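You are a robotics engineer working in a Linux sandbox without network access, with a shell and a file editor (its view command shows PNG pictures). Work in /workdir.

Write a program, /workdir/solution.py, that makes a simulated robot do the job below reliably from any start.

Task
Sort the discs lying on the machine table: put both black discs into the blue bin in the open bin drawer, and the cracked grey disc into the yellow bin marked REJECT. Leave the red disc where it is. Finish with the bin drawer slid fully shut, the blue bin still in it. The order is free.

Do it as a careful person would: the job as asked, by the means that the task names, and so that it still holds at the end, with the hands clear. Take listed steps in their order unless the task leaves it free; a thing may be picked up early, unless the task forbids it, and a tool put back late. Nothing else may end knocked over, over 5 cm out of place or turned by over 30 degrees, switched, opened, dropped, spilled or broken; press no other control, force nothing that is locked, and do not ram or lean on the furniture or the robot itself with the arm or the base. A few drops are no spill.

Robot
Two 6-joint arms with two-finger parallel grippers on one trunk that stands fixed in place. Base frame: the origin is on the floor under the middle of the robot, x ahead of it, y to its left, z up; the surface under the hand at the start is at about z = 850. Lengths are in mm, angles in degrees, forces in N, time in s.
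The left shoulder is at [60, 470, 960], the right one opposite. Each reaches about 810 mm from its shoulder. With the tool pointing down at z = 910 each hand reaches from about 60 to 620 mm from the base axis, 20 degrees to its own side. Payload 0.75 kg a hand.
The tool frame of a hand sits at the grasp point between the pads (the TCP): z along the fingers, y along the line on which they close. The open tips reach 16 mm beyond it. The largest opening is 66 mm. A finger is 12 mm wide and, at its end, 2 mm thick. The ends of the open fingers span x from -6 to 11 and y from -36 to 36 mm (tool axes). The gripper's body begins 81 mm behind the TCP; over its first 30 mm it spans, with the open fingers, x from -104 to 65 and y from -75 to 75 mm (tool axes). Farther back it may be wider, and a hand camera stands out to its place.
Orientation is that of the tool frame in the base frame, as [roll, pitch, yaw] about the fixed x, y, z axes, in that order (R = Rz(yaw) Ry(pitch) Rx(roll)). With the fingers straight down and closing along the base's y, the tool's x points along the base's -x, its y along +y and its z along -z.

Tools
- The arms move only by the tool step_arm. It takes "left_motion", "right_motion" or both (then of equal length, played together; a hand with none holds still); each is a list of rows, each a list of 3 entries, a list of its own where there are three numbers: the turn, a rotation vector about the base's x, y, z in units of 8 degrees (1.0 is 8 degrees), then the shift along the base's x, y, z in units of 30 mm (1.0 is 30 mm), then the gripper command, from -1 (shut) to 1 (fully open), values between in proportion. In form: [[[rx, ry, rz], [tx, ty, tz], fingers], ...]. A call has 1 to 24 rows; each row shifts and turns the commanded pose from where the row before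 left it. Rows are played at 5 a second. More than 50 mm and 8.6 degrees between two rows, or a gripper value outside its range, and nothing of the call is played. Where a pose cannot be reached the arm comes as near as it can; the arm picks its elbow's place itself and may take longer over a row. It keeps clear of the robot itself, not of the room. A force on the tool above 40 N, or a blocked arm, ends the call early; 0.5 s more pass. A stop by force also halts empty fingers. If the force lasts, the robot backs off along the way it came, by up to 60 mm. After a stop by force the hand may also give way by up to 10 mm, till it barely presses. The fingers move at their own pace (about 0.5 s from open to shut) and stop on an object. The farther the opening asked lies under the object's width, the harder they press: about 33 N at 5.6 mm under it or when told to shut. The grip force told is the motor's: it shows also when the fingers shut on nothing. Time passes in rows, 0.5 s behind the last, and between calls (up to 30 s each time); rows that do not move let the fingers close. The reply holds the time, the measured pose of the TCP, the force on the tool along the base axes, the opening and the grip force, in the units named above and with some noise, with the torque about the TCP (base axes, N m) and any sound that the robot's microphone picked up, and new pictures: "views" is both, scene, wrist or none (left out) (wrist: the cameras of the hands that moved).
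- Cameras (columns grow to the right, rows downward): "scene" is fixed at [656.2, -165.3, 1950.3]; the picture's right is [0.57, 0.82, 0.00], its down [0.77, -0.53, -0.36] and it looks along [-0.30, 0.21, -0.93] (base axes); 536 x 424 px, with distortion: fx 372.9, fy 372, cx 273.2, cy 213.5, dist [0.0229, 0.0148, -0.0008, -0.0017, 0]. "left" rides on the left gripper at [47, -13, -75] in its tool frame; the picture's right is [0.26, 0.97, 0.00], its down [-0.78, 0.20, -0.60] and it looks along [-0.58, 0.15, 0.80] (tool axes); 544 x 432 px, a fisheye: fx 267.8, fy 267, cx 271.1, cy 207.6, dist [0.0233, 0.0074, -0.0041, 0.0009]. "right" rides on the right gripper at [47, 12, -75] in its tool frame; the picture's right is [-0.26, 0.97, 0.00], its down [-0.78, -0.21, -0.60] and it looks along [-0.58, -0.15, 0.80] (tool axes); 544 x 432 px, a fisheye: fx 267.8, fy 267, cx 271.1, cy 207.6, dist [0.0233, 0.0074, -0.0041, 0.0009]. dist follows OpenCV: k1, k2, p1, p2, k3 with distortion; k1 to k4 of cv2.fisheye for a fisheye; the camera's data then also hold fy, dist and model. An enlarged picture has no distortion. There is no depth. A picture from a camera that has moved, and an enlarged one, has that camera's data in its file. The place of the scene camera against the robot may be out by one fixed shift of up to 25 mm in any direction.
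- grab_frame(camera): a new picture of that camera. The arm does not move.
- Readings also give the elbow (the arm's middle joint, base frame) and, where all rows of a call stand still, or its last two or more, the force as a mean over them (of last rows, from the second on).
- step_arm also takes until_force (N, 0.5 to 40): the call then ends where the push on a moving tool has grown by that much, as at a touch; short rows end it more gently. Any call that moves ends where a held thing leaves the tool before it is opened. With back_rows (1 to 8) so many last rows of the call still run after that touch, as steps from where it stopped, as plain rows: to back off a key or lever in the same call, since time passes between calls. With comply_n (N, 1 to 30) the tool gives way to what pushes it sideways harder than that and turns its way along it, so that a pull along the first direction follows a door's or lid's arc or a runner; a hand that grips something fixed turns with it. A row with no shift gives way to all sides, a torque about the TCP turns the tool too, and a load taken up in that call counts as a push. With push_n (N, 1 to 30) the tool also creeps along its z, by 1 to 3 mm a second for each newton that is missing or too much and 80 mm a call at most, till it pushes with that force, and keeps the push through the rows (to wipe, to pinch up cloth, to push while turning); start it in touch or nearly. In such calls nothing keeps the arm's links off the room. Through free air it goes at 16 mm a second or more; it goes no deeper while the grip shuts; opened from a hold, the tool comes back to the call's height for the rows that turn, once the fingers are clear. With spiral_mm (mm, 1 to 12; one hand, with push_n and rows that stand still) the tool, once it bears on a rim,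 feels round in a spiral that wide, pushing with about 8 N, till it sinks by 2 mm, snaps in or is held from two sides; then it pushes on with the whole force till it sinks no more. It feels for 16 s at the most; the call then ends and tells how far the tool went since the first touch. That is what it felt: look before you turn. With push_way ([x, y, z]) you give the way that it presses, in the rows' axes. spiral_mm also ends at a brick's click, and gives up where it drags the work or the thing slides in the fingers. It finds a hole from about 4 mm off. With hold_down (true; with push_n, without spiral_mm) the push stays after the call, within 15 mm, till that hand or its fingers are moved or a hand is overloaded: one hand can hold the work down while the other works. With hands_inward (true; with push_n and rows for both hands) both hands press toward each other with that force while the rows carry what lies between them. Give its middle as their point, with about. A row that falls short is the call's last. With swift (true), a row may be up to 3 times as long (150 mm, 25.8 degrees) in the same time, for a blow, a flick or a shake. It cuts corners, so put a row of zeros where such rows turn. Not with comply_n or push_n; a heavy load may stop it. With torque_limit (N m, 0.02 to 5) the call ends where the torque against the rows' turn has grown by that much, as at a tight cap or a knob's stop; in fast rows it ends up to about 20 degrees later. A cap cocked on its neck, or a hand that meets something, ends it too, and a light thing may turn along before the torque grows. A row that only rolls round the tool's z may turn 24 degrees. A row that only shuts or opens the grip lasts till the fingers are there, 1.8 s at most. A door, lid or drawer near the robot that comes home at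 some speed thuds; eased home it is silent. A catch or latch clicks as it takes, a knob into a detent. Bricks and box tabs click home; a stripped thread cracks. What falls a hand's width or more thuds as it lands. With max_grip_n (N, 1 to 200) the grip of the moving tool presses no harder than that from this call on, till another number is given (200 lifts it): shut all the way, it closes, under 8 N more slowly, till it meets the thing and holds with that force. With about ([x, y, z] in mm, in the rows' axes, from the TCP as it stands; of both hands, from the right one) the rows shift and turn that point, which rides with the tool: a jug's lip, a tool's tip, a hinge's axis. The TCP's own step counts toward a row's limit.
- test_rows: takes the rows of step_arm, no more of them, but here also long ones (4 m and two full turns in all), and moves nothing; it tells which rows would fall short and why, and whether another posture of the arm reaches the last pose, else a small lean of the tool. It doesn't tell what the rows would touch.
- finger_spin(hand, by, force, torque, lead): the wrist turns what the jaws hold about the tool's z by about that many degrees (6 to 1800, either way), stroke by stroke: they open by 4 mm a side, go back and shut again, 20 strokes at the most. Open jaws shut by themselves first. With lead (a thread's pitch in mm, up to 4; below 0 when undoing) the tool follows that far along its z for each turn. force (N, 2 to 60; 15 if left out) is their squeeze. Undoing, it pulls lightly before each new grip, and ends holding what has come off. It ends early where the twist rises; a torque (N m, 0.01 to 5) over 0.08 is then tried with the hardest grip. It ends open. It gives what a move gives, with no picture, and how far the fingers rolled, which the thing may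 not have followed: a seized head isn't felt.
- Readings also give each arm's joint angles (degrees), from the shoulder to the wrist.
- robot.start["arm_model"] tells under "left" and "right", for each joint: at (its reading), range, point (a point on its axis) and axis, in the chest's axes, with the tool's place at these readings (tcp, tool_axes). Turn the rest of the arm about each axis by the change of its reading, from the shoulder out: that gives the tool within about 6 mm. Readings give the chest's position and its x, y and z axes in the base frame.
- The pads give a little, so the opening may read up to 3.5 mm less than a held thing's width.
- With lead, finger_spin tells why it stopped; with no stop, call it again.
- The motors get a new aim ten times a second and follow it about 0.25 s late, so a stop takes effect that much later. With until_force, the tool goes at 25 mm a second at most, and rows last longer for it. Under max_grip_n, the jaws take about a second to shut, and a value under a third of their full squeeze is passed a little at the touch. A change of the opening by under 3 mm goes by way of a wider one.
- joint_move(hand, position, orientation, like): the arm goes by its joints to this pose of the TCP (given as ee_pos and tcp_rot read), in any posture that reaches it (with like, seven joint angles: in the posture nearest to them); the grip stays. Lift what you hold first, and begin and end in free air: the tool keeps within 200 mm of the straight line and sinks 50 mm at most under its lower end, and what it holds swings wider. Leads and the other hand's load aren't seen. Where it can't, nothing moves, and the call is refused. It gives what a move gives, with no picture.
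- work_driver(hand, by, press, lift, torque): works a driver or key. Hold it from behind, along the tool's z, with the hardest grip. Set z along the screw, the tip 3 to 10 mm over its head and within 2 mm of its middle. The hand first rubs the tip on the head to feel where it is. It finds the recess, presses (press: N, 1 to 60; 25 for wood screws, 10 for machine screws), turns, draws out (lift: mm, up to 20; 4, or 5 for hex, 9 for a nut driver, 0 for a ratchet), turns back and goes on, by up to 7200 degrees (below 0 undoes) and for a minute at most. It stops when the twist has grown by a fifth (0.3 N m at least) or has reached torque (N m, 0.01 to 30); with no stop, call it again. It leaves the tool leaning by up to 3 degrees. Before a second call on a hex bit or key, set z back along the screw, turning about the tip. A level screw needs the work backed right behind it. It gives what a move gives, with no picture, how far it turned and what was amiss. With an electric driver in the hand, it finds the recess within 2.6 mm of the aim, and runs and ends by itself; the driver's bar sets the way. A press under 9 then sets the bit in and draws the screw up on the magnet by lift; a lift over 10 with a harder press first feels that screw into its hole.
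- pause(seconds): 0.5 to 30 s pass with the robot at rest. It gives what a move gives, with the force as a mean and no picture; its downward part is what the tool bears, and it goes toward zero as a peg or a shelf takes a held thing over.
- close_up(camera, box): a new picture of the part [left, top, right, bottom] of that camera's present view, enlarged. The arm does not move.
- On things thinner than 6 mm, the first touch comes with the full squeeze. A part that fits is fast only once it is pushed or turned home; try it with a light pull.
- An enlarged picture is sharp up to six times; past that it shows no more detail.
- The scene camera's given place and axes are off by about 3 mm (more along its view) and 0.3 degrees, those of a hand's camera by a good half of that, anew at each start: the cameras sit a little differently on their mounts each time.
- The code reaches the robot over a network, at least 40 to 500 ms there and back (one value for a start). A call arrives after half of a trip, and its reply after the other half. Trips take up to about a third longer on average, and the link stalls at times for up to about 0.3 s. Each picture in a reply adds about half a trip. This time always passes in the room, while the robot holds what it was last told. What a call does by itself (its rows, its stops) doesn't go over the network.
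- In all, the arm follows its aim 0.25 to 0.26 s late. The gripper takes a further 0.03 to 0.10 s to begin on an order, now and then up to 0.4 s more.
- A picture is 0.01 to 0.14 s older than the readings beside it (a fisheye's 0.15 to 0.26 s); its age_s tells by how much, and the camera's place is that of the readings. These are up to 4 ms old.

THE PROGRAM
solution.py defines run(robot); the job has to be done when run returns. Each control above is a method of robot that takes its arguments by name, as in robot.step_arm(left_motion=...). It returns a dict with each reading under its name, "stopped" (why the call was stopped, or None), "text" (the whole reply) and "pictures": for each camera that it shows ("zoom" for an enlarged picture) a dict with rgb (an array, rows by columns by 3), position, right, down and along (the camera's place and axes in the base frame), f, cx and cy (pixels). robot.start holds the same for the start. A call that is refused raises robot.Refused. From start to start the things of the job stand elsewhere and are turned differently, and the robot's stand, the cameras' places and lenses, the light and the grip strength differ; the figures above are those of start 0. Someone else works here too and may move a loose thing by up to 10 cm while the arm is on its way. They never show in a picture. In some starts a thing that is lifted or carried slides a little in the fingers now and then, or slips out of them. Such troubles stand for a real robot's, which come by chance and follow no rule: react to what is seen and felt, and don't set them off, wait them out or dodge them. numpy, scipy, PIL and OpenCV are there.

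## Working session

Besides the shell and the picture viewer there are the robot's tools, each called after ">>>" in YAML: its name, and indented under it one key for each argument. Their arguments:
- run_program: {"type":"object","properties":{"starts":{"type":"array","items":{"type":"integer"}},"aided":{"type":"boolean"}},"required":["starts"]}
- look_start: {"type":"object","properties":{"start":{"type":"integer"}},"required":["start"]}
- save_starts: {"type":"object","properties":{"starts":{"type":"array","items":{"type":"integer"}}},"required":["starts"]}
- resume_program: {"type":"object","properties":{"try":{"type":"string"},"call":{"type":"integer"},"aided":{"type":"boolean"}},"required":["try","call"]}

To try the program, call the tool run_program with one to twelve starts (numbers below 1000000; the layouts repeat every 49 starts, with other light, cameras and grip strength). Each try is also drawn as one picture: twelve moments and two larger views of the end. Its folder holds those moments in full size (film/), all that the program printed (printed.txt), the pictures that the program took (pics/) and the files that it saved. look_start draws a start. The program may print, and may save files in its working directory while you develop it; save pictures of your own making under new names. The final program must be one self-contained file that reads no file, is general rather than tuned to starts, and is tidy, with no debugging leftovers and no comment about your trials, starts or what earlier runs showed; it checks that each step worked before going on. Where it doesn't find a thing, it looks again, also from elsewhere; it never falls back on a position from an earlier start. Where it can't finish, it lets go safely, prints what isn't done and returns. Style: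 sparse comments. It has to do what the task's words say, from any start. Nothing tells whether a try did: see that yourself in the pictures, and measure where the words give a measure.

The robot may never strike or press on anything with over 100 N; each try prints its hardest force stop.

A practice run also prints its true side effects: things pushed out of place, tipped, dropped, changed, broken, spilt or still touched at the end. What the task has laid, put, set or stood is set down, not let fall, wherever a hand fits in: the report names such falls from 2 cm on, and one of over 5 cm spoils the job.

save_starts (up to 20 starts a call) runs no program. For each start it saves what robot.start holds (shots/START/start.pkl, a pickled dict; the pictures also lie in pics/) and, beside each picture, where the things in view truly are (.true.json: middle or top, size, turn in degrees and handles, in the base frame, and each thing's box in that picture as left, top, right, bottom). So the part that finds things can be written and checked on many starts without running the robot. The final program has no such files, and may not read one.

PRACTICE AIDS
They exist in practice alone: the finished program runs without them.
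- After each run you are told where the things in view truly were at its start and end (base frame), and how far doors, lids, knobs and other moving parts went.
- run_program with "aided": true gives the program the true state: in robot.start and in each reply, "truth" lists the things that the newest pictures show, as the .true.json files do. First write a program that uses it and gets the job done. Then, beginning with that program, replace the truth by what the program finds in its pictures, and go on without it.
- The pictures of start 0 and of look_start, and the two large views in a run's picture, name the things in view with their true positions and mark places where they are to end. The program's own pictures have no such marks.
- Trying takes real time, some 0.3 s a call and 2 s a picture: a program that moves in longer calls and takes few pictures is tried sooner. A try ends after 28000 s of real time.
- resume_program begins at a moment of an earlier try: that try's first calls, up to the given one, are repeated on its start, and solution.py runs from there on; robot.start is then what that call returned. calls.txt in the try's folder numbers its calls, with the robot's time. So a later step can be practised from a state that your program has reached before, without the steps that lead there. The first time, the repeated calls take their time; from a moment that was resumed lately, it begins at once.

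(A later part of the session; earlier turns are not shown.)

```bash
cd /workdir; wc -l src/*.py; cat src/c_job.py
```

```text
  428 src/a_vision.py
  290 src/b_arm.py
  645 src/c_job.py
   37 src/dev.py
 1400 total


# ---------------------------------------------------------------- the job

WORK_LOW, WORK_HIGH = np.array([170.0, -660.0]), np.array([800.0, 680.0])
TRAVEL_Z, CARRY_Z, GATE_Z = 985.0, TABLE + 24.0, TABLE + 34.0
DRAWER_TRAVEL = 170.0
DISC_COUNT = {"black": 2, "grey": 1}


@dataclass
class Approach:
    """The way into a bin: from the gate, the commands lead over its wall; the disc is let go at the tip."""
    rotation: np.ndarray
    gate: np.ndarray
    commands: list
    tip: np.ndarray


class Job:
    def __init__(self, robot):
        self.robot = robot
        self.left, self.right = Arm(robot, "left"), Arm(robot, "right")
        self.arms = (self.left, self.right)
        self.scene_shift = np.zeros(3)
        self.scene = None
        self.bins = {}
        self.outlines = {}
        self.covered = dict.fromkeys(BIN_HSV, 0)
        self.handle = None
        self.open_handle = None
        self.discs = []
        self.to_sort = dict(DISC_COUNT)
        self.fallen = 0
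        self.failed_grasps = []
        self.vain_searches = 0
        self.pushes = 0

    # ---- looking

    def scene_view(self, reply):
        view = View(next(iter(reply["pictures"].values())))
        view.position = view.position + self.scene_shift
        return view

    def grab_scene(self):
        self.scene = self.scene_view(self.robot.grab_frame(camera="scene"))

    def close_up(self, low, high, heights):
        """An enlarged scene picture of a block of the room, or the whole picture if it is out of view."""
        corners = self.scene.pixels(list(itertools.product((low[0], high[0]), (low[1], high[1]), heights)))
        first = np.clip(corners.min(0), 0, self.scene.size - 1)
        last = np.clip(corners.max(0), 0, self.scene.size - 1)
        if (last - first).min() < 25:
            return self.scene
        return self.scene_view(self.robot.close_up(camera="scene", box=[int(v) for v in (*first, *last)]))

    def see_bin(self, colour):
        """A bin's pose from the scene camera, or None if it is not clearly seen."""
        blob = bin_blob(self.scene, colour, WORK_LOW, WORK_HIGH + 200)
        if blob is None:
            return None
        self.outlines[colour] = blob
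        middle = self.scene.at_height(np.argwhere(blob).mean(0)[::-1], TABLE + 50)
        view = self.close_up(middle - 115, middle + 115, (TABLE, TABLE + 90))
        found = fit_bin(view, colour, middle[:2] - 80, middle[:2] + 80)
        if found is None or found.match < 0.75:
            return None
        self.outlines[colour] = blob | self.scene.cover(found.place(BIN_CORNERS))
        return found

    def check_bins(self):
        """Notice a bin that has been moved: its colour shows where it did not before."""
        self.grab_scene()
        for colour, outline in self.outlines.items():
            blob = bin_blob(self.scene, colour, WORK_LOW, WORK_HIGH + 200)
            print("  moved", colour, None if blob is None else round((blob & ~grow(outline, 1)).sum() / outline.sum(), 3))  # DEV
            if blob is not None and (blob & ~grow(outline, 1)).sum() > 0.04 * outline.sum():
                self.bins[colour] = self.see_bin(colour) or self.bins[colour]
                raise Setback("the %s bin has been moved" % colour)

    def in_drawer(self, point):
        x, y = point[:2] - self.handle[:2]
        return HANDLE_TO_FRONT < x < 235 and abs(y) < 205

    def settle(self, disc, view):
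        """Put a disc on whatever it lies on; None if that is a bin or outside the work area."""
        if any(bin_.holds(view.along_sight(disc.top, bin_.foot[2] + BIN_FLOOR + DISC_HEIGHT))
               for bin_ in self.bins.values()):
            return None
        top = view.along_sight(disc.top, DRAWER_FLOOR + DISC_HEIGHT)
        if self.in_drawer(top):
            # Only black discs pass over the drawer, and the cable loops in it look like grey ones.
            return replace(disc, top=top) if disc.kind == "black" else None
        return disc if disc.top[0] < self.handle[0] + 150 else None

    def loose_discs(self, views, low=WORK_LOW, high=WORK_HIGH):
        found = (self.settle(d, views[0]) for d in find_discs(views, low, high, TABLE + DISC_HEIGHT) if d.kind)
        return [d for d in found if d is not None and d.score > 0.55]

    def survey(self):
        """With both arms out of the way, find the drawer, the bins and the loose discs."""
        for arm in self.arms:
            self.park(arm)
        self.grab_scene()
        cuts = np.linspace(-560, 560, 4)
        views = [self.close_up((220, y0 - 25), (660, y1 + 25), (TABLE,)) for y0, y1 in zip(cuts, cuts[1:])]
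        views.append(self.scene)
        self.handle = find_handle(views, (350, -300), (850, 600))
        self.bins = {colour: found for colour in BIN_HSV if (found := self.see_bin(colour))}
        self.discs = []
        if self.handle is None or len(self.bins) < 2:
            self.search()
        self.discs = self.loose_discs(views)
        print("  survey", self.handle, self.bins, self.discs)  # DEV

    def lookouts(self):
        """Hand pictures that together cover the table."""
        for arm in self.arms:
            for x, y in ((300, 480), (420, 330), (520, 280), (380, 150), (280, 20)):
                self.travel(arm, np.array([x, arm.outward * y, 1040.0]), leaning(0.0, 0.25, -0.5 * arm.outward))
                yield arm.look()
            self.park(arm)

    def search(self):
        """Look with the hands for whatever the scene camera does not show."""
        views = list(self.lookouts())
        for view in views:
            if self.handle is None:
                self.handle = find_handle([view], view.position - 300, view.position + 300)
        for colour in set(BIN_HSV) - set(self.bins):
            found = [fit_bin(view, colour, WORK_LOW, WORK_HIGH + 200) for view in views]
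            found = [trace_bin(view, colour, bin_) for view, bin_ in zip(views, found) if bin_]
            if any(bin_.match > 0.6 for bin_ in found):
                self.bins[colour] = max(found, key=lambda bin_: bin_.match)
        if self.handle is None or len(self.bins) < 2:
            raise Setback("the drawer or a bin was not found")
        for view in views:
            self.discs += [d for d in self.loose_discs([view], view.position - 260, view.position + 260)
                           if all(apart(d.top, e.top) > 30 for e in self.discs)]

    def calibrate(self):
        """Learn each hand's lean, and the scene camera's shift from discs that the hands see too."""
        seen = []
        for arm in self.arms:
            if not arm.edges:
                arm.look(self.robot.start)
            for x, y, yaw in ((330, 230, -0.3), (400, 330, 0.3)):
                self.travel(arm, np.array([x, arm.outward * y, 1070.0]), leaning(arm.outward * yaw, 0.15, 0.0))
                seen.append(arm.look())
            self.park(arm)
        self.survey()
        pairs = [(far.top, near.top) for view in seen
                 for near in self.loose_discs([view], view.position - 280, view.position + 280)
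                 for far in self.discs if far.kind == near.kind and apart(far.top, near.top) < 45]
        if pairs:
            far, near = np.array(pairs).transpose(1, 0, 2)
            slant = (far - self.scene.position)[:, :2] / (self.scene.position[2] - TABLE)
            self.scene_shift = least_squares(
                lambda s: np.append((far - near)[:, :2] + s[:2] + s[2] * slant, s[2] / 4),
                np.append(np.median(near - far, 0)[:2], 0), loss="soft_l1", f_scale=4).x
        print("shift", len(pairs), self.scene_shift, [np.degrees(a.offsets).round(1) for a in self.arms])  # DEV
        return True

    # ---- moving about

    def obstacles(self, discs=()):
        boxes = drawer_parts(self.handle) + [wall for bin_ in self.bins.values() for wall in bin_walls(bin_)]
        return boxes + [Box(d.foot, yaw, (-19, -8, 0), (19, 8, DISC_HEIGHT))
                        for d in discs for yaw in np.radians([0, 45, 90, 135])]

    def rise(self, arm, z=TRAVEL_Z):
        """Draw the hand back along its fingers up to height z."""
        tip, rotation = arm.tip, arm.rotation
        goal = arm.within_reach(tip + rotation[:, 2] * (z - tip[2]) / min(rotation[2, 2], -0.8), rotation)
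        for trim in (False, True):
            if arm.tip[2] < z - 15:
                arm.go(goal, rotation, step=20, trim=trim)

    def travel(self, arm, tip, rotation):
        """Go up, across above everything on the table, and down along the fingers."""
        self.rise(arm)
        above = tip + rotation[:, 2] * max(0, TRAVEL_Z - tip[2]) / min(rotation[2, 2], -0.8)
        arm.go(arm.within_reach(above, rotation), rotation)
        if tip[2] < TRAVEL_Z:
            arm.go(arm.within_reach(tip, rotation), rotation, step=20)

    def low_route(self, arm, start, start_turn, tip, rotation):
        """Poses that lead from start to tip just above the table, round whatever stands on it, or None."""
        start = np.append(start[:2], CARRY_Z)
        points, rotations = map(np.array, zip((start, start_turn), *arm.path(start, start_turn, tip, rotation, 25)))
        hands = LOADED_HAND[::2] @ rotations.transpose(0, 2, 1) - 12 * UP
        bow = np.sin(np.linspace(0, np.pi, len(points)))[:, None] * unit(np.cross(UP, tip - start + 1e-3))
        boxes = self.obstacles()
        best = (np.inf, None)
        for width in sorted(range(-200, 201, 25), key=abs):
            tips = points + width * bow
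            unreachable = any(arm.stretch(p, r) > REACH or apart(p, arm.shoulder) < 170 or p[0] < WORK_LOW[0]
                              for p, r in zip(tips[1:-1], rotations[1:-1]))
            if unreachable or abs(width) > best[0]:
                continue
            room = clearance(tips[:, None] + hands, boxes)
            crowding = sum(max(0, 55 - min(apart(p, d.top) for p in tips)) for d in self.discs)
            cost = abs(width) + 3 * np.maximum(0, 25 - room).sum() + 2 * crowding
            if room.min() > min(12, room[0] - 1, room[-1] - 1) and room.min() > 0 and cost < best[0]:
                best = (cost, list(zip(tips[1:], rotations[1:])))
        return best[1]

    def carry(self, arm, tip, rotation):
        """Take the held disc to a pose just above the table, low all the way; False if there is no such way."""
        self.check_bins()
        route = self.low_route(arm, arm.tip, arm.rotation, tip, rotation)
        print("  route", route and len(route), arm.tip, tip)  # DEV
        if route is None:
            return False
        lifted = np.append(arm.tip[:2], CARRY_Z), arm.rotation
        for _ in range(3):
            if arm.tip[2] < CARRY_Z - 10:
                arm.go(*lifted, step=12, trim=True)
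        size = max(3, int(np.ceil(len(route) / 3)))
        for first in range(0, len(route), size):
            print("  carry", arm.tip, arm.lag)  # DEV
            if not arm.follow([arm.command(*pose, trim=True) for pose in route[first:first + size]], step=40):
                raise Setback("the %s arm was stopped on its way" % arm.side)
            self.check_bins()
        print("  carry", arm.tip, arm.lag)  # DEV
        return True

    def park(self, arm):
        bearing = arm.outward * np.radians(60)
        tip = arm.shoulder + spin(bearing) @ [250, 0, 130]
        if np.linalg.norm(arm.tip - tip) > 40:
            self.travel(arm, tip, leaning(bearing))

    # ---- picking

    def failures_at(self, point, *arms):
        return [rotation for arm, place, rotation in self.failed_grasps if arm in arms and apart(place, point) < 25]

    def plan_grasp(self, arm, foot, others):
        """The roomiest way to set the finger ends level on either side of a disc: (cost, rotation, opening).

        A fit so tight that the tapered fingers have to slide along a wall is the last resort."""
        bearing = arm.bearing(foot)
        options = []
        leans = [(lean, 0) for lean in (0, 3, 7, 14, 20, -10, 30, 40)]
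        if self.in_drawer(foot):
            leans += itertools.product((5, 9), (-90, -65, 65, 90))
        for yaw, (lean, side) in itertools.product(np.radians(range(-165, 181, 15)), leans):
            rotation = leaning(yaw, np.radians(lean), yaw + np.radians(side))
            if (abs(wrap(yaw - bearing)) < np.radians(152)
                    and max(arm.stretch(foot + h * UP, rotation) for h in (0, 30)) < EASY_REACH):
                awkward = 0.3 * abs(lean) + 0.8 * max(0, lean - 20) + 1.2 * abs(wrap(yaw - bearing / 2))
                tried = sum(np.linalg.norm(turn_vector(rotation @ r.T)) < 0.5 for r in self.failures_at(foot, arm))
                options.append((awkward + 12 * tried, rotation))
        if not options or apart(foot, arm.shoulder) < 170:
            return None
        rotations = np.array([rotation for _, rotation in options])
        plans = []
        for opening, price in ((64.0, 0.0), (52.0, 4.0)):
            between = np.array([[0, y, -h] for y in np.linspace(-opening / 2, opening / 2, 17) for h in (20, 36)])
            room, inside = (clearance(foot + points @ rotations.transpose(0, 2, 1), self.obstacles(others))
                            for points in (hand_points(opening), between))
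            plans += [(awkward + price + np.interp(gap, [-2, 0, 1, 16], [150, 130, 30, 0]), rotation, opening)
                      for (awkward, rotation), gap, free in zip(options, room, inside > 0) if free and gap > -2]
        return min(plans, key=lambda plan: plan[0], default=None)

    def spot_disc(self, arm, disc, radius):
        """Find a disc again from the hand; its shadow changes colours, so only red rules one out."""
        view = arm.look()
        found = [refine_disc(view, replace(d, kind=disc.kind))
                 for d in find_discs([view], disc.top - radius - 30, disc.top + radius + 30, disc.top[2])
                 if d.kind != "red" and apart(d.top, disc.top) < radius]
        print("  spot", found)  # DEV
        if not any(d.score > 0.35 for d in found):
            raise Setback("the %s disc is not seen where it was" % disc.kind)
        return max(found, key=lambda d: d.score)

    def press_down(self, arm, surface):
        """Lower the hand in small steps until it rests lightly on a surface near the given height."""
        stalled = 0
        for _ in range(16):
            z = arm.tip[2]
            if not arm.nudge([0, 0, -2.5]):
                return
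            stalled = stalled + 1 if z - arm.tip[2] < 0.7 else 0
            if stalled >= (3 if arm.tip[2] < surface + 10 else 7):
                arm.nudge([0, 0, 4.0])
                return
        raise Setback("the hand did not meet the surface")

    def pick(self, arm, disc, rotation, opening):
        # A leaning finger meets the table with one corner; that corner should be beside the disc's middle.
        lean, along = rotation[2, 0], rotation[:, 2]
        ends = 5 * abs(lean) * UP + np.clip(12 * lean, -2.5, 2.5) * rotation[:, 0]
< truncated lines 301-364 >
...wn = arm.look(), self.bins[colour]
        found = max((trace_bin(view, colour, Bin(known.foot, known.yaw + flip)) for flip in (0, np.pi)),
                    key=lambda bin_: bin_.match + 0.1 * np.cos(bin_.yaw - known.yaw))
        print("bin", colour, found, "was", known)  # DEV
        if found.match > 0.7:
            self.bins[colour] = found
            return True
        self.grab_scene()
        self.bins[colour] = (self.see_bin(colour)
                             or fit_bin(view, colour, known.foot[:2] - 170, known.foot[:2] + 170) or known)
        return False

    def lower_into(self, arm, tip, rotation):
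        """Go down along the fingers in stages; True if the hand gets close to the tip."""
        along = rotation[:, 2]
        for height in (100, 75, 52, 34, 20, 9, 0, 0):
            goal = arm.within_reach(tip - height * along, rotation)
            if goal[2] > arm.tip[2] - 5 and (height or np.linalg.norm(goal - arm.tip) < 6):
                continue
            free = arm.move(goal, rotation, step=10 if height > 50 else 5, trim=True)
            print("  lower", height, ((arm.tip - goal) @ rotation).round(1), np.degrees(turn_vector(rotation.T @ arm.rotation)).round(1), arm.lag.round(1))  # DEV
            # Friction alone can hold the hand back, but only while the command still lies above it.
            if not free or (height < 25 and (goal - arm.tip) @ along > 11 and arm.lag @ along > 8):
                break
        return arm.tip[2] - tip[2] < 12 and apart(arm.tip, tip) < 15

    def plan_crossing(self, arm, bin_, mouth, rotation, source, grasp):
        """The lowest way from the open table over the walls to a bin's mouth: tip positions, or None."""
        hand = np.concatenate([hand_points(RELEASE_OPEN), HELD_DISC @ DOWN @ grasp]) @ rotation.T @ spin(bin_.yaw)
        ground = np.maximum(relief(self.obstacles(), bin_, 9), relief(drawer_parts(self.handle), bin_, 16)) + 4
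        distances = np.arange(0, 290, 2.0)
        ways = []
        for outward in (spin(bin_.yaw + angle)[:, 0] for angle in np.radians(range(0, 360, 10))):
            line = mouth + distances[:, None] * outward
            needed = bin_.foot[2] + lowest_tips(ground, ((line - bin_.foot) @ spin(bin_.yaw))[:, :2], hand)
            line[:, 2] = (needed - np.abs(distances - distances[:, None])).max(1).clip(GATE_Z)
            end = next((k + 1 for k in range(40, len(line))
                        if line[k - 5:k + 1, 2].max() <= GATE_Z and not self.in_drawer(line[k])), None)
            if end is None:
                continue
            gate, heights = line[end - 1], np.append(max(line[0, 2], mouth[2]), line[1:end, 2])
            if not (WORK_LOW[0] < gate[0] < self.handle[0] + 100 and apart(gate, arm.shoulder) > 200
                    and arm.stretch(gate + 40 * UP, rotation) < REACH
                    and abs(arm.twist(gate, rotation)[0]) < np.radians(160)):
                continue
            heights = np.minimum(np.maximum.accumulate(heights), np.maximum.accumulate(heights[::-1])[::-1])
            profile = cv2.approxPolyDP(np.column_stack([distances[:end], heights]).astype(np.float32), 1.2, False)
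            corners = [np.append(mouth[:2] + s * outward[:2], z) for s, z in profile[::-1, 0]] + [mouth]
            ways.append(((heights - GATE_Z).sum() / 4 + apart(gate, source) / 4, corners))
        for _, corners in sorted(ways, key=lambda way: way[0]):
            if self.in_drawer(source) or self.low_route(arm, source, grasp, corners[0], rotation):
                steps = [np.linspace(b, a, int(np.ceil(np.linalg.norm(b - a) / 22 - 0.1)), endpoint=False)[::-1]
                         for a, b in zip(corners, corners[1:])]
                return [arm.within_reach(tip, rotation) for tip in np.vstack([corners[0], *steps])]
        return None

    def rehearse(self, arm, way, rotation):
        """Go along the way step by step; the commands that hold the hand on it despite friction, or None."""
        self.travel(arm, way[0], rotation)
        commands = []
        for count, tip in enumerate(way):
            if count % 4 == 1:
                self.check_bins()
            if not arm.settle(tip, rotation):
                return None
            commands.append(arm.command(tip, rotation, trim=True))
        return commands

    def find_approach(self, arm, disc, grasp):
        """With the hand still empty, place the disc's bin and try the way into it; None if there is none."""
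        colour = BIN_FOR[disc.kind]
        pile = DISC_HEIGHT * (DISC_COUNT[disc.kind] - self.to_sort[disc.kind])
        arm.grip = 2 * RELEASE_OPEN / FULL_OPEN - 1
        plan = self.plan_set_down(arm, self.bins[colour], pile)
        for _ in range(4):
            if plan is None:
                break
            _, hover, rotation = plan
            self.travel(arm, hover - 130 * rotation[:, 2], rotation)
            sure = self.spot_bin(arm, colour)
            bin_ = self.bins[colour]
            plan = self.plan_set_down(arm, bin_, pile)
            if not sure or plan is None:
                continue
            _, tip, rotation = plan
            print("set down", plan[0], (plan[1] - self.bins[colour].foot) @ spin(self.bins[colour].yaw), plan[2][:, 2], plan[2][:, 0])  # DEV
            mouth = tip + rotation[:, 2] * max(12, bin_.foot[2] + 40 - tip[2]) / rotation[2, 2]
            way = self.plan_crossing(arm, bin_, mouth, rotation, disc.foot, grasp)
            if way is None:
                break
            print("  way", ((np.array(way) - bin_.foot) @ spin(bin_.yaw)).round(0).tolist())  # DEV
            commands = self.rehearse(arm, way, rotation)
            if commands:
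                return Approach(rotation, way[0], commands, tip)
        return None

    def put_in_bin(self, arm, kind, approach):
        """Set the held disc down in its bin and see that it lies there."""
        colour, rotation = BIN_FOR[kind], approach.rotation
        bin_ = self.bins[colour]
        covered_before, slipped = self.covered[colour], False
        at_gate = self.carry(arm, approach.gate, rotation)
        try:
            if at_gate:
                arm.settle(approach.gate, rotation)
                arm.follow(approach.commands, step=26)
            else:
                self.travel(arm, approach.tip - 110 * rotation[:, 2], rotation)
            print("  stepped", not arm.blocked, (arm.tip - approach.tip) @ rotation, arm.tip[2] - self.bins[colour].foot[2], np.degrees(turn_vector(rotation.T @ arm.rotation)), arm.lag)  # DEV
            if not bin_.holds(arm.tip):
                raise Setback("the hand did not get over the wall of the %s bin" % colour)
            # Once it is within the walls, the disc can only end in the bin, though perhaps on top of another.
            covered_before = 0
            if not (self.lower_into(arm, approach.tip, rotation) or arm.tip[2] < bin_.foot[2] + 42):
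                raise Setback("the hand did not get down into the %s bin" % colour)
            arm.set_fingers(RELEASE_OPEN)
        except Slip:
            if not bin_.holds(arm.tip):
                raise
            slipped = True
        self.to_sort[kind] -= 1
        if arm.tip[2] < approach.tip[2] + 35:
            arm.move(approach.tip - 50 * rotation[:, 2], rotation, step=8)
        self.rise(arm, TRAVEL_Z + 15)
        covered = floor_covered(arm.look(), colour, bin_)
        print("  covered", covered)  # DEV
        if covered < covered_before + 300:
            self.to_sort[kind] += 1
            raise Setback("the %s disc is not seen in the %s bin" % (kind, colour))
        self.covered[colour] = covered
        self.fallen += slipped

    def free_spot(self, arm):
        """A clear place on the table for a disc, within easy reach of the other arm too."""
        spots = np.array([[x, y, TABLE] for x in self.handle[0] - np.arange(70, 215, 15) for y in range(-150, 151, 15)])
        room = clearance(spots[:, None] + 30 * UP * np.array([[0], [1]]), self.obstacles(self.discs))
        cost = [max(apart(s, a.shoulder) for a in self.arms) + 4 * max(0, 85 - r) for s, r in zip(spots, room)]
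        for spot in spots[np.argsort(cost)[:30]]:
            plan = self.plan_grasp(arm, spot, self.discs)
            if plan:
                return spot, plan[1]
        raise Setback("there is no free place on the table")

    def put_on_table(self, arm, spot, rotation):
        if not self.carry(arm, np.append(spot[:2], CARRY_Z), rotation):
            self.travel(arm, spot + 50 * UP, rotation)
        for height in (18, 9):
            arm.move(spot + height * UP, rotation, step=5, trim=True)
        self.press_down(arm, TABLE + 5)
        arm.set_fingers(56)
        self.rise(arm)

    # ---- sorting

    def take_stock(self):
        """Tell discs of a middling shade apart by elimination, and count in any that lie about after all."""
        plain = sorted((d for d in self.discs if d.kind != "red"), key=lambda d: d.shade)
        expected = ["black"] * self.to_sort["black"] + ["grey"] * self.to_sort["grey"]
        if len(plain) == len(expected):
            for disc, kind in zip(plain, expected):
                if 0.36 < disc.shade < 0.6:
                    disc.kind = kind
        for kind, count in DISC_COUNT.items():
            seen = sum(d.kind == kind for d in plain)
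            self.to_sort[kind] = max(self.to_sort[kind], min(count, seen))

    def wanted(self):
        hopeful = [d for d in self.discs if len(self.failures_at(d.top, *self.arms)) < 6]
        return [disc for kind, count in self.to_sort.items() for disc in [d for d in hopeful if d.kind == kind][:count]]

    def choose(self):
        """The cheapest move: (arm, disc, grasp, whether that arm reaches the disc's bin), or None."""
        choices = []
        for arm in self.arms:
            set_down = {kind: self.plan_set_down(arm, self.bins[BIN_FOR[kind]], 0.0)
                        for kind in {d.kind for d in self.wanted()}}
            for disc in self.wanted():
                grasp = self.plan_grasp(arm, disc.foot, [d for d in self.discs if d is not disc])
                if grasp:
                    direct = set_down[disc.kind]
                    cost = grasp[0] + (min(direct[0], 60) if direct else 65) + 20 * len(self.failures_at(disc.top, arm))
                    choices.append((cost, (arm, disc, grasp[1:], direct is not None)))
        print("  choices", [(round(c), a.side, d.kind, d.top[:2], g[0][:, 2], g[1], e) for c, (a, d, g, e) in choices])  # DEV
        return min(choices, key=lambda choice: choice[0])[1] if choices else None

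    def sort_next(self):
        """Take one disc to its bin, or to where the other arm can take it over; True once none is left."""
        self.survey()
        self.take_stock()
        if not any(self.to_sort.values()):
            return True
        if not self.wanted():
            self.search()
        choice = self.choose()
        if choice is None:
            self.vain_searches += 1
            return self.vain_searches >= 2
        arm, disc, (rotation, opening), direct = choice
        print("take", arm.side, disc.kind, disc.top[:2], "direct" if direct else "relay")  # DEV
        self.discs = [d for d in self.discs if d is not disc]
        self.failed_grasps.append((arm, disc.top, rotation))
        approach = self.find_approach(arm, disc, rotation) if direct else None
        relay = None if approach else self.free_spot(arm)
        self.pick(arm, disc, rotation, opening)
        self.failed_grasps.pop()
        if approach:
            self.put_in_bin(arm, disc.kind, approach)
        else:
            self.put_on_table(arm, *relay)
        return False

    # ---- the drawer

    def push_drawer(self, arm):
        """Push on the drawer's front, beside its handle, until it is hard against its stop."""
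        def pose(tip):
            lean = np.interp(apart(tip, arm.shoulder), [500, 760], np.radians([22, 52]))
            return tip, leaning(arm.bearing(tip), lean, arm.bearing(tip))

        x, y, z = self.handle + [HANDLE_TO_FRONT - 4, 115, 2]
        home = self.open_handle[0] + HANDLE_TO_FRONT - 4 + DRAWER_TRAVEL
        arm.grip = -1.0
        self.travel(arm, *pose(np.array([x - 65, y, z + 25])))
        arm.go(*pose(np.array([x - 40, y, z])), step=10, trim=True)
        stalled = 0
        while arm.tip[0] < home + 40:
            before = arm.tip[0]
            step = np.clip(home - 16 - before, 2.0, 24.0)
            free = arm.move(*pose(np.array([before + step, y, z])), step=8, trim=True)
            print("  push", (arm.tip - [home, y, z]).round(1), arm.lag.round(1), free)  # DEV
            stalled = stalled + step if arm.tip[0] - before < 0.3 * step else 0
            if not free or stalled >= (4 if before > home - 10 else 10) + 4 * self.pushes:
                break
        self.pushes += 1
        arm.move(*pose(arm.tip + [-45, 0, 15]), step=10)
        self.rise(arm)

    def shut_drawer(self):
        """Push the drawer home; True once it is seen to stand there."""
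        self.survey()
        if self.open_handle is None:
            self.open_handle = self.handle
        print("drawer moved", self.handle - self.open_handle)  # DEV
        if self.handle[0] - self.open_handle[0] > DRAWER_TRAVEL - 4:
            return True
        self.push_drawer(self.left)
        return False

    # ---- keeping on

    def recover(self):
        """Set down whatever is still held and bring the hands up."""
        for arm in self.arms:
            try:
                if arm.holding:
                    self.put_on_table(arm, *self.free_spot(arm))
                if arm.tip[2] < TABLE + 25 and arm.width < 44:
                    arm.set_fingers(RELEASE_OPEN + 4)
                self.rise(arm)
            except (Setback, self.robot.Refused) as setback:
                print("While backing off: %s" % setback)

    def persist(self, step, tries):
        for _ in range(tries):
            try:
                if step():
                    return True
            except (Setback, self.robot.Refused) as setback:
                print("Looking again: %s" % setback)
                self.recover()
        return False


def run(robot):
    job = Job(robot)
    job.persist(job.calibrate, 3)
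    job.persist(job.sort_next, 18)
    shut = job.persist(job.shut_drawer, 5)
    undone = ["%d %s disc(s) not seen in the %s bin" % (count, kind, BIN_FOR[kind])
              for kind, count in job.to_sort.items() if count]
    if job.fallen:
        undone.append("%d disc(s) slipped and fell into the bin instead of being set down" % job.fallen)
    if not shut:
        undone.append("the drawer is not seen fully shut")
    elif not job.in_drawer(job.bins["blue"].foot):
        undone.append("the blue bin is not in the drawer")
    print("Not done: " + "; ".join(undone) if undone else "Done: the discs are sorted and the drawer is shut.")
```

```bash
cd /workdir; kill -- -$(cat /tmp/bash_jobs.1000/5cb857e88fa5/pid); sed -n 296,368p src/c_job.py; cat t29.py
```

```text
        self.rise(arm)
        arm.grip = 2 * opening / FULL_OPEN - 1
        # The drawer's front hides a disc behind it, unless the camera is straight above.
        screened = self.in_drawer(disc.top)
        self.travel(arm, disc.foot + ends - 95 * along - screened * 40 * rotation[:, 0], rotation)
        self.check_bins()
        disc = self.spot_disc(arm, disc, 25)
        if screened:
            for height in (95, 75):
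                arm.go(disc.foot + ends - height * along, rotation, step=10, trim=True)
        for _ in range(3):
            arm.go(disc.foot + ends - 52 * along, rotation, step=15, trim=True)
            arm.go(disc.foot + ends - 28 * along, rotation, step=10, trim=True)
            disc = disc if screened else self.spot_disc(arm, disc, 20)
            arm.go(disc.foot + ends - 15 * along, rotation, step=5, trim=True)
            arm.move(disc.foot + ends + 6 * UP, rotation, step=3, trim=True)
            self.press_down(arm, disc.foot[2] + ends[2])
            disc = disc if screened else self.spot_disc(arm, disc, 20)
            miss = (arm.tip - disc.foot - ends) @ rotation
            print("touch miss", miss.round(1), "tilt", np.degrees(turn_vector(rotation.T @ arm.rotation)).round(1), "foot", disc.foot.round(1), "lag", arm.lag.round(1))  # DEV
            if abs(miss[0]) < 4.5 and abs(miss[1]) < opening / 2 - DISC_RADIUS and miss[2] > -11:
                break
            arm.go(arm.within_reach(disc.foot + ends - 110 * along, rotation), rotation, step=15)
        else:
            raise Setback("the fingers did not come down beside the disc")
        arm.set_fingers(0)
        print("closed", arm.width)  # DEV
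        if not 34 < arm.width < 43:
            raise Setback("the fingers did not close on the disc")
        arm.holding = True

    # ---- placing

    def plan_set_down(self, arm, bin_, pile):
        """The lowest roomy pose for letting go in a bin: (cost, tip, rotation), or None."""
        boxes = self.obstacles()
        grounds = [(np.maximum(relief(boxes, bin_, margin), BIN_FLOOR + pile + 1), price)
                   for margin, price in ((1, 22), (3, 11), (5, 5), (8, 2), (11, 0))]
        spots = np.array(list(itertools.product(range(-36, 34, 3), range(-12, 13, 4))))
        bearing = arm.bearing(bin_.foot)
        best = (np.inf, None, None)
        for lean, yaw, side in itertools.product(range(0, 43, 3), range(0, 360, 15), (0, -20, 20)):
            rotation = leaning(bin_.yaw + np.radians(yaw), np.radians(lean), bearing + np.radians(side))
            if (side and not lean) or arm.stretch(bin_.foot, rotation) > REACH + 30:
                continue
            twist = abs(arm.twist(bin_.foot, rotation)[0])
            if twist > np.radians(150) or 0.15 * lean + twist > best[0]:
                continue
            for ground, price in grounds:
                heights = lowest_tips(ground, spots, LOADED_HAND @ rotation.T @ spin(bin_.yaw))
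                tips = bin_.place(np.column_stack([spots, heights]))
                stretch = np.maximum(*(arm.stretch(tips - d * rotation[:, 2], rotation) for d in (0, 50)))
                cost = (np.interp(heights, [0, 20, 38, 68], [0, 10, 28, 100], right=np.inf)
                        + np.interp(stretch, [EASY_REACH, REACH], [0, 3], right=np.inf)
                        + 0.15 * lean + twist + 0.05 * np.abs(spots).sum(1))
                if cost.min() >= best[0]:
                    break
                if cost.min() + price < best[0]:
                    best = (cost.min() + price, tips[cost.argmin()], rotation)
        return best if np.isfinite(best[0]) else None

    def spot_bin(self, arm, colour):
        """Place a bin from the hand above it; False if it had to be found anew, and only roughly."""
        view, known = arm.look(), self.bins[colour]
        found = max((trace_bin(view, colour, Bin(known.foot, known.yaw + flip)) for flip in (0, np.pi)),
                    key=lambda bin_: bin_.match + 0.1 * np.cos(bin_.yaw - known.yaw))
        print("bin", colour, found, "was", known)  # DEV
        if found.match > 0.7:
            self.bins[colour] = found
            return True
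        self.grab_scene()
        self.bins[colour] = (self.see_bin(colour)
                             or fit_bin(view, colour, known.foot[:2] - 170, known.foot[:2] + 170) or known)
# offline: crossing plans for all known layouts
import json,time,sys,pickle
from multiprocessing import Pool
import numpy as np, sol_dev as S
np.set_printoptions(precision=0,suppress=True,linewidth=200)
S.print=lambda *a: None
def one(n):
    T=json.load(open(f"shots/{n}/pics/000_scene.true.json"))["things"]
    N={t["name"]:t for t in T}
    class R: start=pickle.load(open(f"shots/{n}/start.pkl","rb"))
    j=S.Job(R); out=[]
    if not all(k in N for k in ("bin drawer","blue bin","parts bin")): return [f"{n} incomplete"]
    j.handle=np.array(N["bin drawer"]["handles"][0])
    for c,k in (("blue","blue bin"),("yellow","parts bin")):
        j.bins[c]=S.Bin(np.array([*N[k]["centre"][:2],S.BIN_FOOT[c]]),np.radians(N[k]["yaw"]+90))
    j.discs=[S.Disc(t["name"].split()[0],np.array([*t["centre"][:2],855.]),1) for t in T if "disc" in t["name"]]
    for _ in range(3):
        ch=j.choose()
        if not ch: break
        arm,d,(g,_),direct=ch
        j.discs=[e for e in j.discs if e is not d]
        if not direct: out.append(f"{n} {d.kind} relay"); continue
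        b=j.bins[S.BIN_FOR[d.kind]]
        _,tip,rot=j.plan_set_down(arm,b,0)
        mouth=tip+rot[:,2]*max(12,b.foot[2]+40-tip[2])/rot[2,2]
        t=time.time(); way=j.plan_crossing(arm,b,mouth,rot,d.foot,g); t=time.time()-t
        if way is None: out.append(f"{n} {d.kind} NO WAY"); continue
        L=(np.array(way)-b.foot)@S.spin(b.yaw)
        fine=np.concatenate([np.linspace(p,q,20,endpoint=False) for p,q in zip(L,L[1:])])
        ds=np.linalg.norm(np.diff(fine,axis=0),axis=1)
        risky=((abs(fine[:,0])<66)&(abs(fine[:,1])<50)&(fine[:,2]>53))[1:]
        hand=np.concatenate([S.hand_points(45),S.HELD_DISC@S.DOWN@g])@rot.T
        room=S.clearance(b.place(fine)[:,None]+hand,j.obstacles()).min()
        out.append(f"{n:2d} {d.kind:5s} {arm.side[0]} pts {len(way)} top {L[:,2].max():.0f} exposed {ds[risky].sum():.0f} room {room:.1f} gate {L[0]} tilt {np.degrees(np.arccos(-g[2,2])):.0f} t {t:.1f}")
        j.to_sort[d.kind]-=1
    return out
if __name__=="__main__":
    with Pool(2) as P:
        for o in P.map(one,range(35)): print("\n".join(o))
```

```bash
cd /workdir; cat src/b_arm.py; cat src/dev.py; cat build.sh
```

```text
# ---------------------------------------------------------------- hand shape and obstacles

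# Cuts through one finger: height above its end, span along the tool's x, inner and outer face.
FINGER = np.array([[0, -5, 5, 0, 2], [50, -25, 15, 3, 25], [62, -31, 22, 4, 27], [75, -35, 22, 5, 28],
                   [92, -29, 15, 5, 28]], float)
HELD_DISC = np.array([spin(a) @ [DISC_RADIUS, 0, z] for a in np.radians(range(0, 360, 30)) for z in (0, -DISC_HEIGHT)])
RELIEF_SPAN = 300


def finger_cut(height, width, side):
    x0, x1, y0, y1 = (np.interp(height, FINGER[:, 0], FINGER[:, k]) for k in range(1, 5))
    return np.array([[x, side * (width / 2 + y), -height] for x in (x0, (x0 + x1) / 2, x1) for y in (y0, y1)])


def hand_points(width):
    """Points on the hand, in tool axes from midway between the finger ends."""
    def block(x0, x1, y, near, far):
        return np.array(list(itertools.product(
            np.linspace(x0, x1, int((x1 - x0) / 10) + 1), np.linspace(-y, y, int(y / 5) + 1), (-near, -far))))

    fingers = [finger_cut(h, width, side) for h in range(0, 92, 7) for side in (1, -1)]
    return np.concatenate(fingers + [block(-41, 23, 76, 92, 122), block(38, 60, 22, 86, 108),
                                     block(-110, -55, 30, 101, 145)])


LOADED_HAND = np.concatenate([hand_points(RELEASE_OPEN), HELD_DISC])


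@dataclass
class Box:
    origin: np.ndarray
    yaw: float
    low: tuple
    high: tuple

    def distance(self, points):
        q = (points - self.origin) @ spin(self.yaw)
        gap = np.maximum(np.subtract(self.low, q), q - self.high)
        return np.linalg.norm(np.maximum(gap, 0), axis=-1) + np.minimum(gap.max(-1), 0)


def bin_walls(bin_):
    spans = [((58, -52.5, 0), (66.5, 52.5, 78)), ((-66.5, -46, 0), (-61, 46, 46)),
             ((-61, -46, 0), (-52, 46, 22)), ((-52, -46, 0), (-42, 46, 11))]
    for y0, y1 in ((42.5, 52.5), (-52.5, -42.5)):
        spans += [((-53, y0, 0), (66.5, y1, 78)), ((-64, y0, 0), (-53, y1, 62))]
    return [Box(bin_.foot, bin_.yaw, *span) for span in spans]


def drawer_parts(handle):
    spans = [((-5, -65, 31), (5, 65, 41)), ((0, -65, 31), (35, -55, 41)), ((0, 55, 31), (35, 65, 41)),
             ((35, -213, 0), (40, 213, 67)), ((232, -213, 0), (238, 215, 137)),
             ((35, -213, 0), (235, -197, 67)), ((35, 197, 0), (235, 213, 67)),
             ((74, -185, 0), (92, 185, 24)), ((45, -115, 0), (94, 80, 40)),
             ((108, -74, 0), (232, -52, 26)), ((108, 52, 0), (232, 74, 26))]
    return [Box(np.array([handle[0], handle[1], TABLE]), 0.0, *span) for span in spans]


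def clearance(points, boxes):
    """Least distance to the boxes for each set of points (last axes: point, coordinate)."""
    least = np.full(points.shape[:-2], 200.0)
    middle = points.reshape(-1, 3).mean(0)
    spread = np.linalg.norm(points - middle, axis=-1).max()
    for box in boxes:
        if box.distance(middle) < spread + 60:
            least = np.minimum(least, box.distance(points).min(-1))
    return least


def relief(boxes, bin_, margin):
    """Heights of the boxes, widened by margin, above a bin's foot: a 1 mm grid in the bin's axes."""
    heights = np.full((2 * RELIEF_SPAN + 1,) * 2, BIN_FLOOR, np.float32)
    for box in sorted(boxes, key=lambda b: b.origin[2] + b.high[2]):
        (x0, y0, _), (x1, y1, top) = box.low, box.high
        corners = box.origin + np.array([[x0, y0, top], [x0, y1, top], [x1, y1, top], [x1, y0, top]]) @ spin(box.yaw).T
        corners = (corners - bin_.foot) @ spin(bin_.yaw)
        cells = np.round(corners[:, 1::-1] + RELIEF_SPAN).astype(np.int32)
        cv2.fillConvexPoly(heights, cells, corners[0, 2] + margin / 2)
    return cv2.dilate(heights, cv2.getStructuringElement(cv2.MORPH_ELLIPSE, (2 * margin + 1,) * 2))


def lowest_tips(ground, spots, hand):
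    """The least height of the tip over each spot of a relief at which the hand's points stay above it."""
    cells = np.clip(np.round(spots[:, None] + hand[:, :2]).astype(int) + RELIEF_SPAN, 0, 2 * RELIEF_SPAN)
    return (ground[cells[..., 0], cells[..., 1]] - hand[:, 2]).max(1)


def leaning(yaw, lean=0.0, towards=0.0):
    """A hand turned by yaw whose fingers point lean away from straight down, in a compass direction."""
    return turn(lean * np.array([np.sin(towards), -np.cos(towards), 0])) @ spin(yaw) @ DOWN


# ---------------------------------------------------------------- arms

class Arm:
    """One arm, addressed by the point between its finger ends and its true orientation."""

    def __init__(self, robot, side):
        self.robot, self.side = robot, side
        self.outward = 1 if side == "left" else -1
        shoulder = robot.start["arm_model"][side]["point"][1]
        self.shoulder = np.add(robot.start["chest position"], shoulder)
        self.offsets = np.zeros(5)
        self.edges = []
        self.grip = 1.0
        self.holding = False
        self.blocked = False
        self.read(robot.start)
        self.aim, self.aim_turn = self.tcp, self.read_turn

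    def read(self, reply):
        self.tcp = np.array(reply[self.side + "_ee_pos"], float)
        self.read_turn = Rotation.from_euler("xyz", reply[self.side + "_tcp_rot"], degrees=True).as_matrix()
        self.width = reply[self.side + "_gripper_width"]

    @property
    def rotation(self):
        return self.skew(self.tcp, self.read_turn) @ self.read_turn

    @property
    def tip(self):
        return self.tcp + TIP * self.rotation[:, 2]

    @property
    def lag(self):
        return self.aim - self.tcp

    def bearing(self, point):
        return np.arctan2(point[1] - self.shoulder[1], point[0] - self.shoulder[0])

    def wrist(self, tip, rotation):
        return tip - (TIP + WRIST_TO_TCP) * rotation[:, 2] - self.shoulder

    def stretch(self, tip, rotation):
        return np.linalg.norm(self.wrist(tip, rotation), axis=-1)

    def within_reach(self, tip, rotation, reach=REACH):
        """The tip, drawn in level towards the shoulder as far as the arm's length requires."""
        wrist = self.wrist(tip, rotation)
        radius = np.hypot(*wrist[:2])
        excess = max(0, radius - np.sqrt(max(reach ** 2 - wrist[2] ** 2, 1)))
        return tip - excess / radius * wrist * [1, 1, 0]

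    def twist(self, tip, rotation):
        """The turn about the fingers, counted from the arm's plane, and the lean that is left."""
        local = spin(-self.bearing(tip)) @ rotation @ DOWN
        angle = np.arctan2(local[1, 0] - local[0, 1], local[0, 0] + local[1, 1])
        return angle, turn_vector(local @ spin(-angle))

    def joint_axes(self, tcp, rotation):
        wrist = self.wrist(tcp + TIP * rotation[:, 2], rotation)
        length = np.linalg.norm(wrist)
        bend = np.arccos(min(1, (FOREARM ** 2 + length ** 2 - UPPER_ARM ** 2) / (2 * FOREARM * length)))
        level = unit(np.cross(UP, wrist))
        forearm = turn(bend * level) @ wrist / length
        return np.array([UP, level, forearm, unit(np.cross(forearm, rotation[:, 2])), rotation[:, 2]])

    def skew(self, tcp, rotation):
        """How the joints' offsets turn the hand away from its reading in this posture."""
        return turn(self.offsets @ self.joint_axes(tcp, rotation))

    def calibrate(self, search=False):
        """Fit the joints' offsets so that the edges seen so far run along the room's axes."""
        normals = np.concatenate([n for n, _, _ in self.edges])
        lengths = np.concatenate([length for _, length, _ in self.edges])
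        axes = np.concatenate([np.broadcast_to(a, (len(n), 5, 3)) for n, _, a in self.edges])
        noise = np.radians(0.35 + 0.06 / lengths)
        prior = np.radians([1.0, 1.0, 4.0, 4.0, 4.0])
        if search:
            slopes = np.cross(axes, normals[:, None])
            trials = np.radians([(0, 0) + t for t in itertools.product(range(-10, 11), repeat=3)])
            self.offsets = max(trials, key=lambda t: lengths @ np.exp(
                -0.5 * (np.abs(normals + t @ slopes).min(1) / (noise + 0.005)) ** 2))
        for _ in range(8):
            turned = Rotation.from_rotvec(self.offsets @ axes).apply(normals)
            nearest = np.eye(3)[np.abs(turned).argmin(1)]
            error = (turned * nearest).sum(1)
            slope = np.einsum("njk,nk->nj", axes, np.cross(turned, nearest))
            weighted = slope.T / noise ** 2 / (1 + (error / (1.2 * noise)) ** 2) ** 2
            self.offsets = self.offsets - np.linalg.solve(
                weighted @ slope + np.diag(prior ** -2), weighted @ error + self.offsets / prior ** 2)

    def look(self, reply=None):
        """A picture from the hand, with the hand masked out and the camera's place corrected."""
        if reply is None:
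            self.play([self.row()] * 2)
            reply = self.robot.grab_frame(camera=self.side)
        if self.side + "_ee_pos" in reply:
            self.read(reply)
        view = View(reply["pictures"][self.side])
        tip = self.tcp + TIP * self.read_turn[:, 2]
        parts = [np.concatenate([finger_cut(h, self.width, side) for h in pair])
                 for side in (1, -1) for pair in zip(FINGER[:-1, 0], FINGER[1:, 0])]
        if self.holding:
            parts.append(HELD_DISC * [1.15, 1.15, 2.2] + [0, 0, 3])
        for part in parts:
            view.hidden |= view.cover(tip + part @ self.read_turn.T)
        pixels = np.stack(np.meshgrid(*map(np.arange, view.size)), -1)
        view.hidden |= view.rays(pixels) @ self.read_turn[:, 2] < 0.09
        view.hidden |= np.linalg.norm(pixels - view.centre, axis=-1) > 285
        view.hidden = grow(view.hidden, 5)
        self.edges.append(straight_edges(view) + (self.joint_axes(self.tcp, self.read_turn),))
        self.calibrate(search=len(self.edges) <= 3)
        skew = self.skew(self.tcp, self.read_turn)
        view.axes = skew @ view.axes
        view.position = self.tcp + skew @ (view.position - self.tcp)
        return view

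    def row(self, rotate=(0, 0, 0), shift=(0, 0, 0)):
        return [(np.degrees(rotate) / 8).tolist(), (np.array(shift) / 30).tolist(), float(self.grip)]

    def play(self, rows):
        """Play rows and follow the commanded pose; False if the arm was stopped on the way."""
        for first in range(0, len(rows), 24):
            batch = rows[first:first + 24]
            reply = self.robot.step_arm(**{self.side + "_motion": batch})
            self.read(reply)
            for rotate, shift, _ in batch:
                self.aim = self.aim + 30 * np.array(shift)
                self.aim_turn = turn(np.radians(rotate) * 8) @ self.aim_turn
            self.blocked = bool(reply["stopped"])
            stopped = self.blocked or any("out of reach" in name for name in reply)
            if stopped or np.linalg.norm(self.lag) > 60:
                self.aim, self.aim_turn = self.tcp, self.read_turn
            if self.holding and self.width < 30:
                self.set_fingers(RELEASE_OPEN)
                raise Slip("the disc slipped out of the fingers")
            if stopped:
                return False
        return True

    def path(self, start, start_turn, end, end_turn, step):
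        """Poses on a way round the shoulder that never winds the wrist through its end stop."""
        def polar(point, rotation):
            angle, lean = self.twist(point, rotation)
            return np.array([self.bearing(point), apart(point, self.shoulder), point[2], angle, *lean])

        a, b = polar(start, start_turn), polar(end, end_turn)
        d = b - a
        length = np.linalg.norm([d[0] * max(a[1], b[1]), d[1], d[2]])
        turning = max(abs(d[0] + d[3]), abs(d[0])) + np.linalg.norm(d[4:])
        count = int(np.ceil(max(length / step, np.degrees(turning) / 7, 1)))
        return [(spin(q[0]) @ [q[1], 0, q[2]] + self.shoulder * [1, 1, 0],
                 spin(q[0]) @ turn(q[4:]) @ spin(q[3]) @ DOWN)
                for q in (a + d * k / count for k in range(1, count + 1))]

    def command(self, tip, rotation, trim=False):
        """The pose to ask for; with trim, it allows for the amount by which the arm now trails its command."""
        aim = tip - TIP * rotation[:, 2]
        aim_turn = self.skew(aim, rotation).T @ rotation
        if trim:
            return aim + self.lag, self.aim_turn @ self.read_turn.T @ aim_turn
        return aim, aim_turn

    def follow(self, commands, step):
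        """Pass through commanded poses in one go, by rows of at most step."""
        poses = [(self.aim, self.aim_turn)]
        for command in commands:
            for aim, aim_turn in self.path(*poses[-1], *command, step):
                ahead = TIP * aim_turn[:, 2]
                poses.append((self.within_reach(aim + ahead, aim_turn, FULL_REACH) - ahead, aim_turn))
        return self.play([self.row(turn_vector(b[1] @ a[1].T), b[0] - a[0]) for a, b in zip(poses, poses[1:])])

    def move(self, tip, rotation, step=30.0, trim=False):
        return self.follow([self.command(tip, rotation, trim)], step)

    def go(self, tip, rotation, **options):
        """A move through free air; it may end a little short at the limit of the arm's reach."""
        if not self.move(tip, rotation, **options) and (self.blocked or np.linalg.norm(self.tip - tip) > 30):
            raise Setback("the %s arm was stopped on its way" % self.side)

    def settle(self, tip, rotation):
        """Move to a pose nearby and correct for friction; True if the hand gets there."""
        for _ in range(4):
            free = self.move(tip, rotation, step=11, trim=True)
            print("  settle", (self.tip - tip).round(1), self.lag.round(1), tip.round(0))  # DEV
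            if not free or np.linalg.norm((self.tip - tip) / [6, 6, 3]) < 1:
                break
        return not self.blocked and np.linalg.norm(self.tip - tip) < 13

    def nudge(self, shift, rows=1):
        return self.play([self.row(shift=np.array(shift) / rows)] * rows)

    def set_fingers(self, width):
        self.holding = False
        self.grip = 2 * width / FULL_OPEN - 1
        if not self.play([self.row()] * 2):
            self.play([self.row()] * 2)


import pickle as _pk, builtins as _b, time as _t, traceback as _tb
_run = run
Bin.__repr__ = lambda b: f"Bin({b.foot.round(1)} {np.degrees(b.yaw):.1f} m{b.match:.2f})"
Disc.__repr__ = lambda d: f"{d.kind}({d.top.round(0)} {d.score:.2f} s{d.shade:.2f})"
_lines = []
def print(*a):
    _lines.append(f"[{len(_log)}] " + " ".join(str(x) for x in a))
    if a and isinstance(a[0], str) and not a[0].startswith(("  ", "touch", "bin", "drawer m", "set down", "closed", "shift", "take")): _b.print(f"[{len(_log)}]", *a)
_log = []
class _Rec:
    def __init__(s, r): s.r = r; s.start = r.start; s.Refused = r.Refused
    def __getattr__(s, n):
        def f(**k):
            rep = getattr(s.r, n)(**k)
            keep = dict(rep)
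            _log.append((n, k, keep))
            if rep.get("stopped"): print("STOP", rep["stopped"][:150])
            for q in rep:
                if "out of reach" in q: print("SHORT", str(rep[q])[:150])
            return rep
        return f
def run(robot):
    np.set_printoptions(precision=2, suppress=True, linewidth=200)
    _log.clear(); _lines.clear()
    rec = _Rec(robot)
    if "left" not in (robot.start.get("pictures") or {}) or "right" not in robot.start["pictures"]:
        rec.start = {**robot.start, "pictures": {c: robot.grab_frame(camera=c)["pictures"][c] for c in ("left", "right")}}
    try: _run(rec)
    except Exception: print("CRASH " + _tb.format_exc()); raise
    finally:
        def pack(r):
            r = dict(r); r["pictures"] = {c: {**p, "rgb": cv2.imencode(".png", p["rgb"])[1]} for c, p in (r.get("pictures") or {}).items()}
            return r
        _pk.dump((pack(rec.start), [(n, k, pack(r)) for n, k, r in _log]), open("log.pkl", "wb"))
        open("dev.txt", "w").write("\n".join(_lines) + "\n")
cd /workdir
cat src/a_vision.py src/b_arm.py src/c_job.py > sol_dev.py
if [ "$1" = final ]; then grep -v '# DEV$' sol_dev.py > solution.py; else cat sol_dev.py src/dev.py > solution.py; fi
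python3 -c "import ast;ast.parse(open('solution.py').read())"
```

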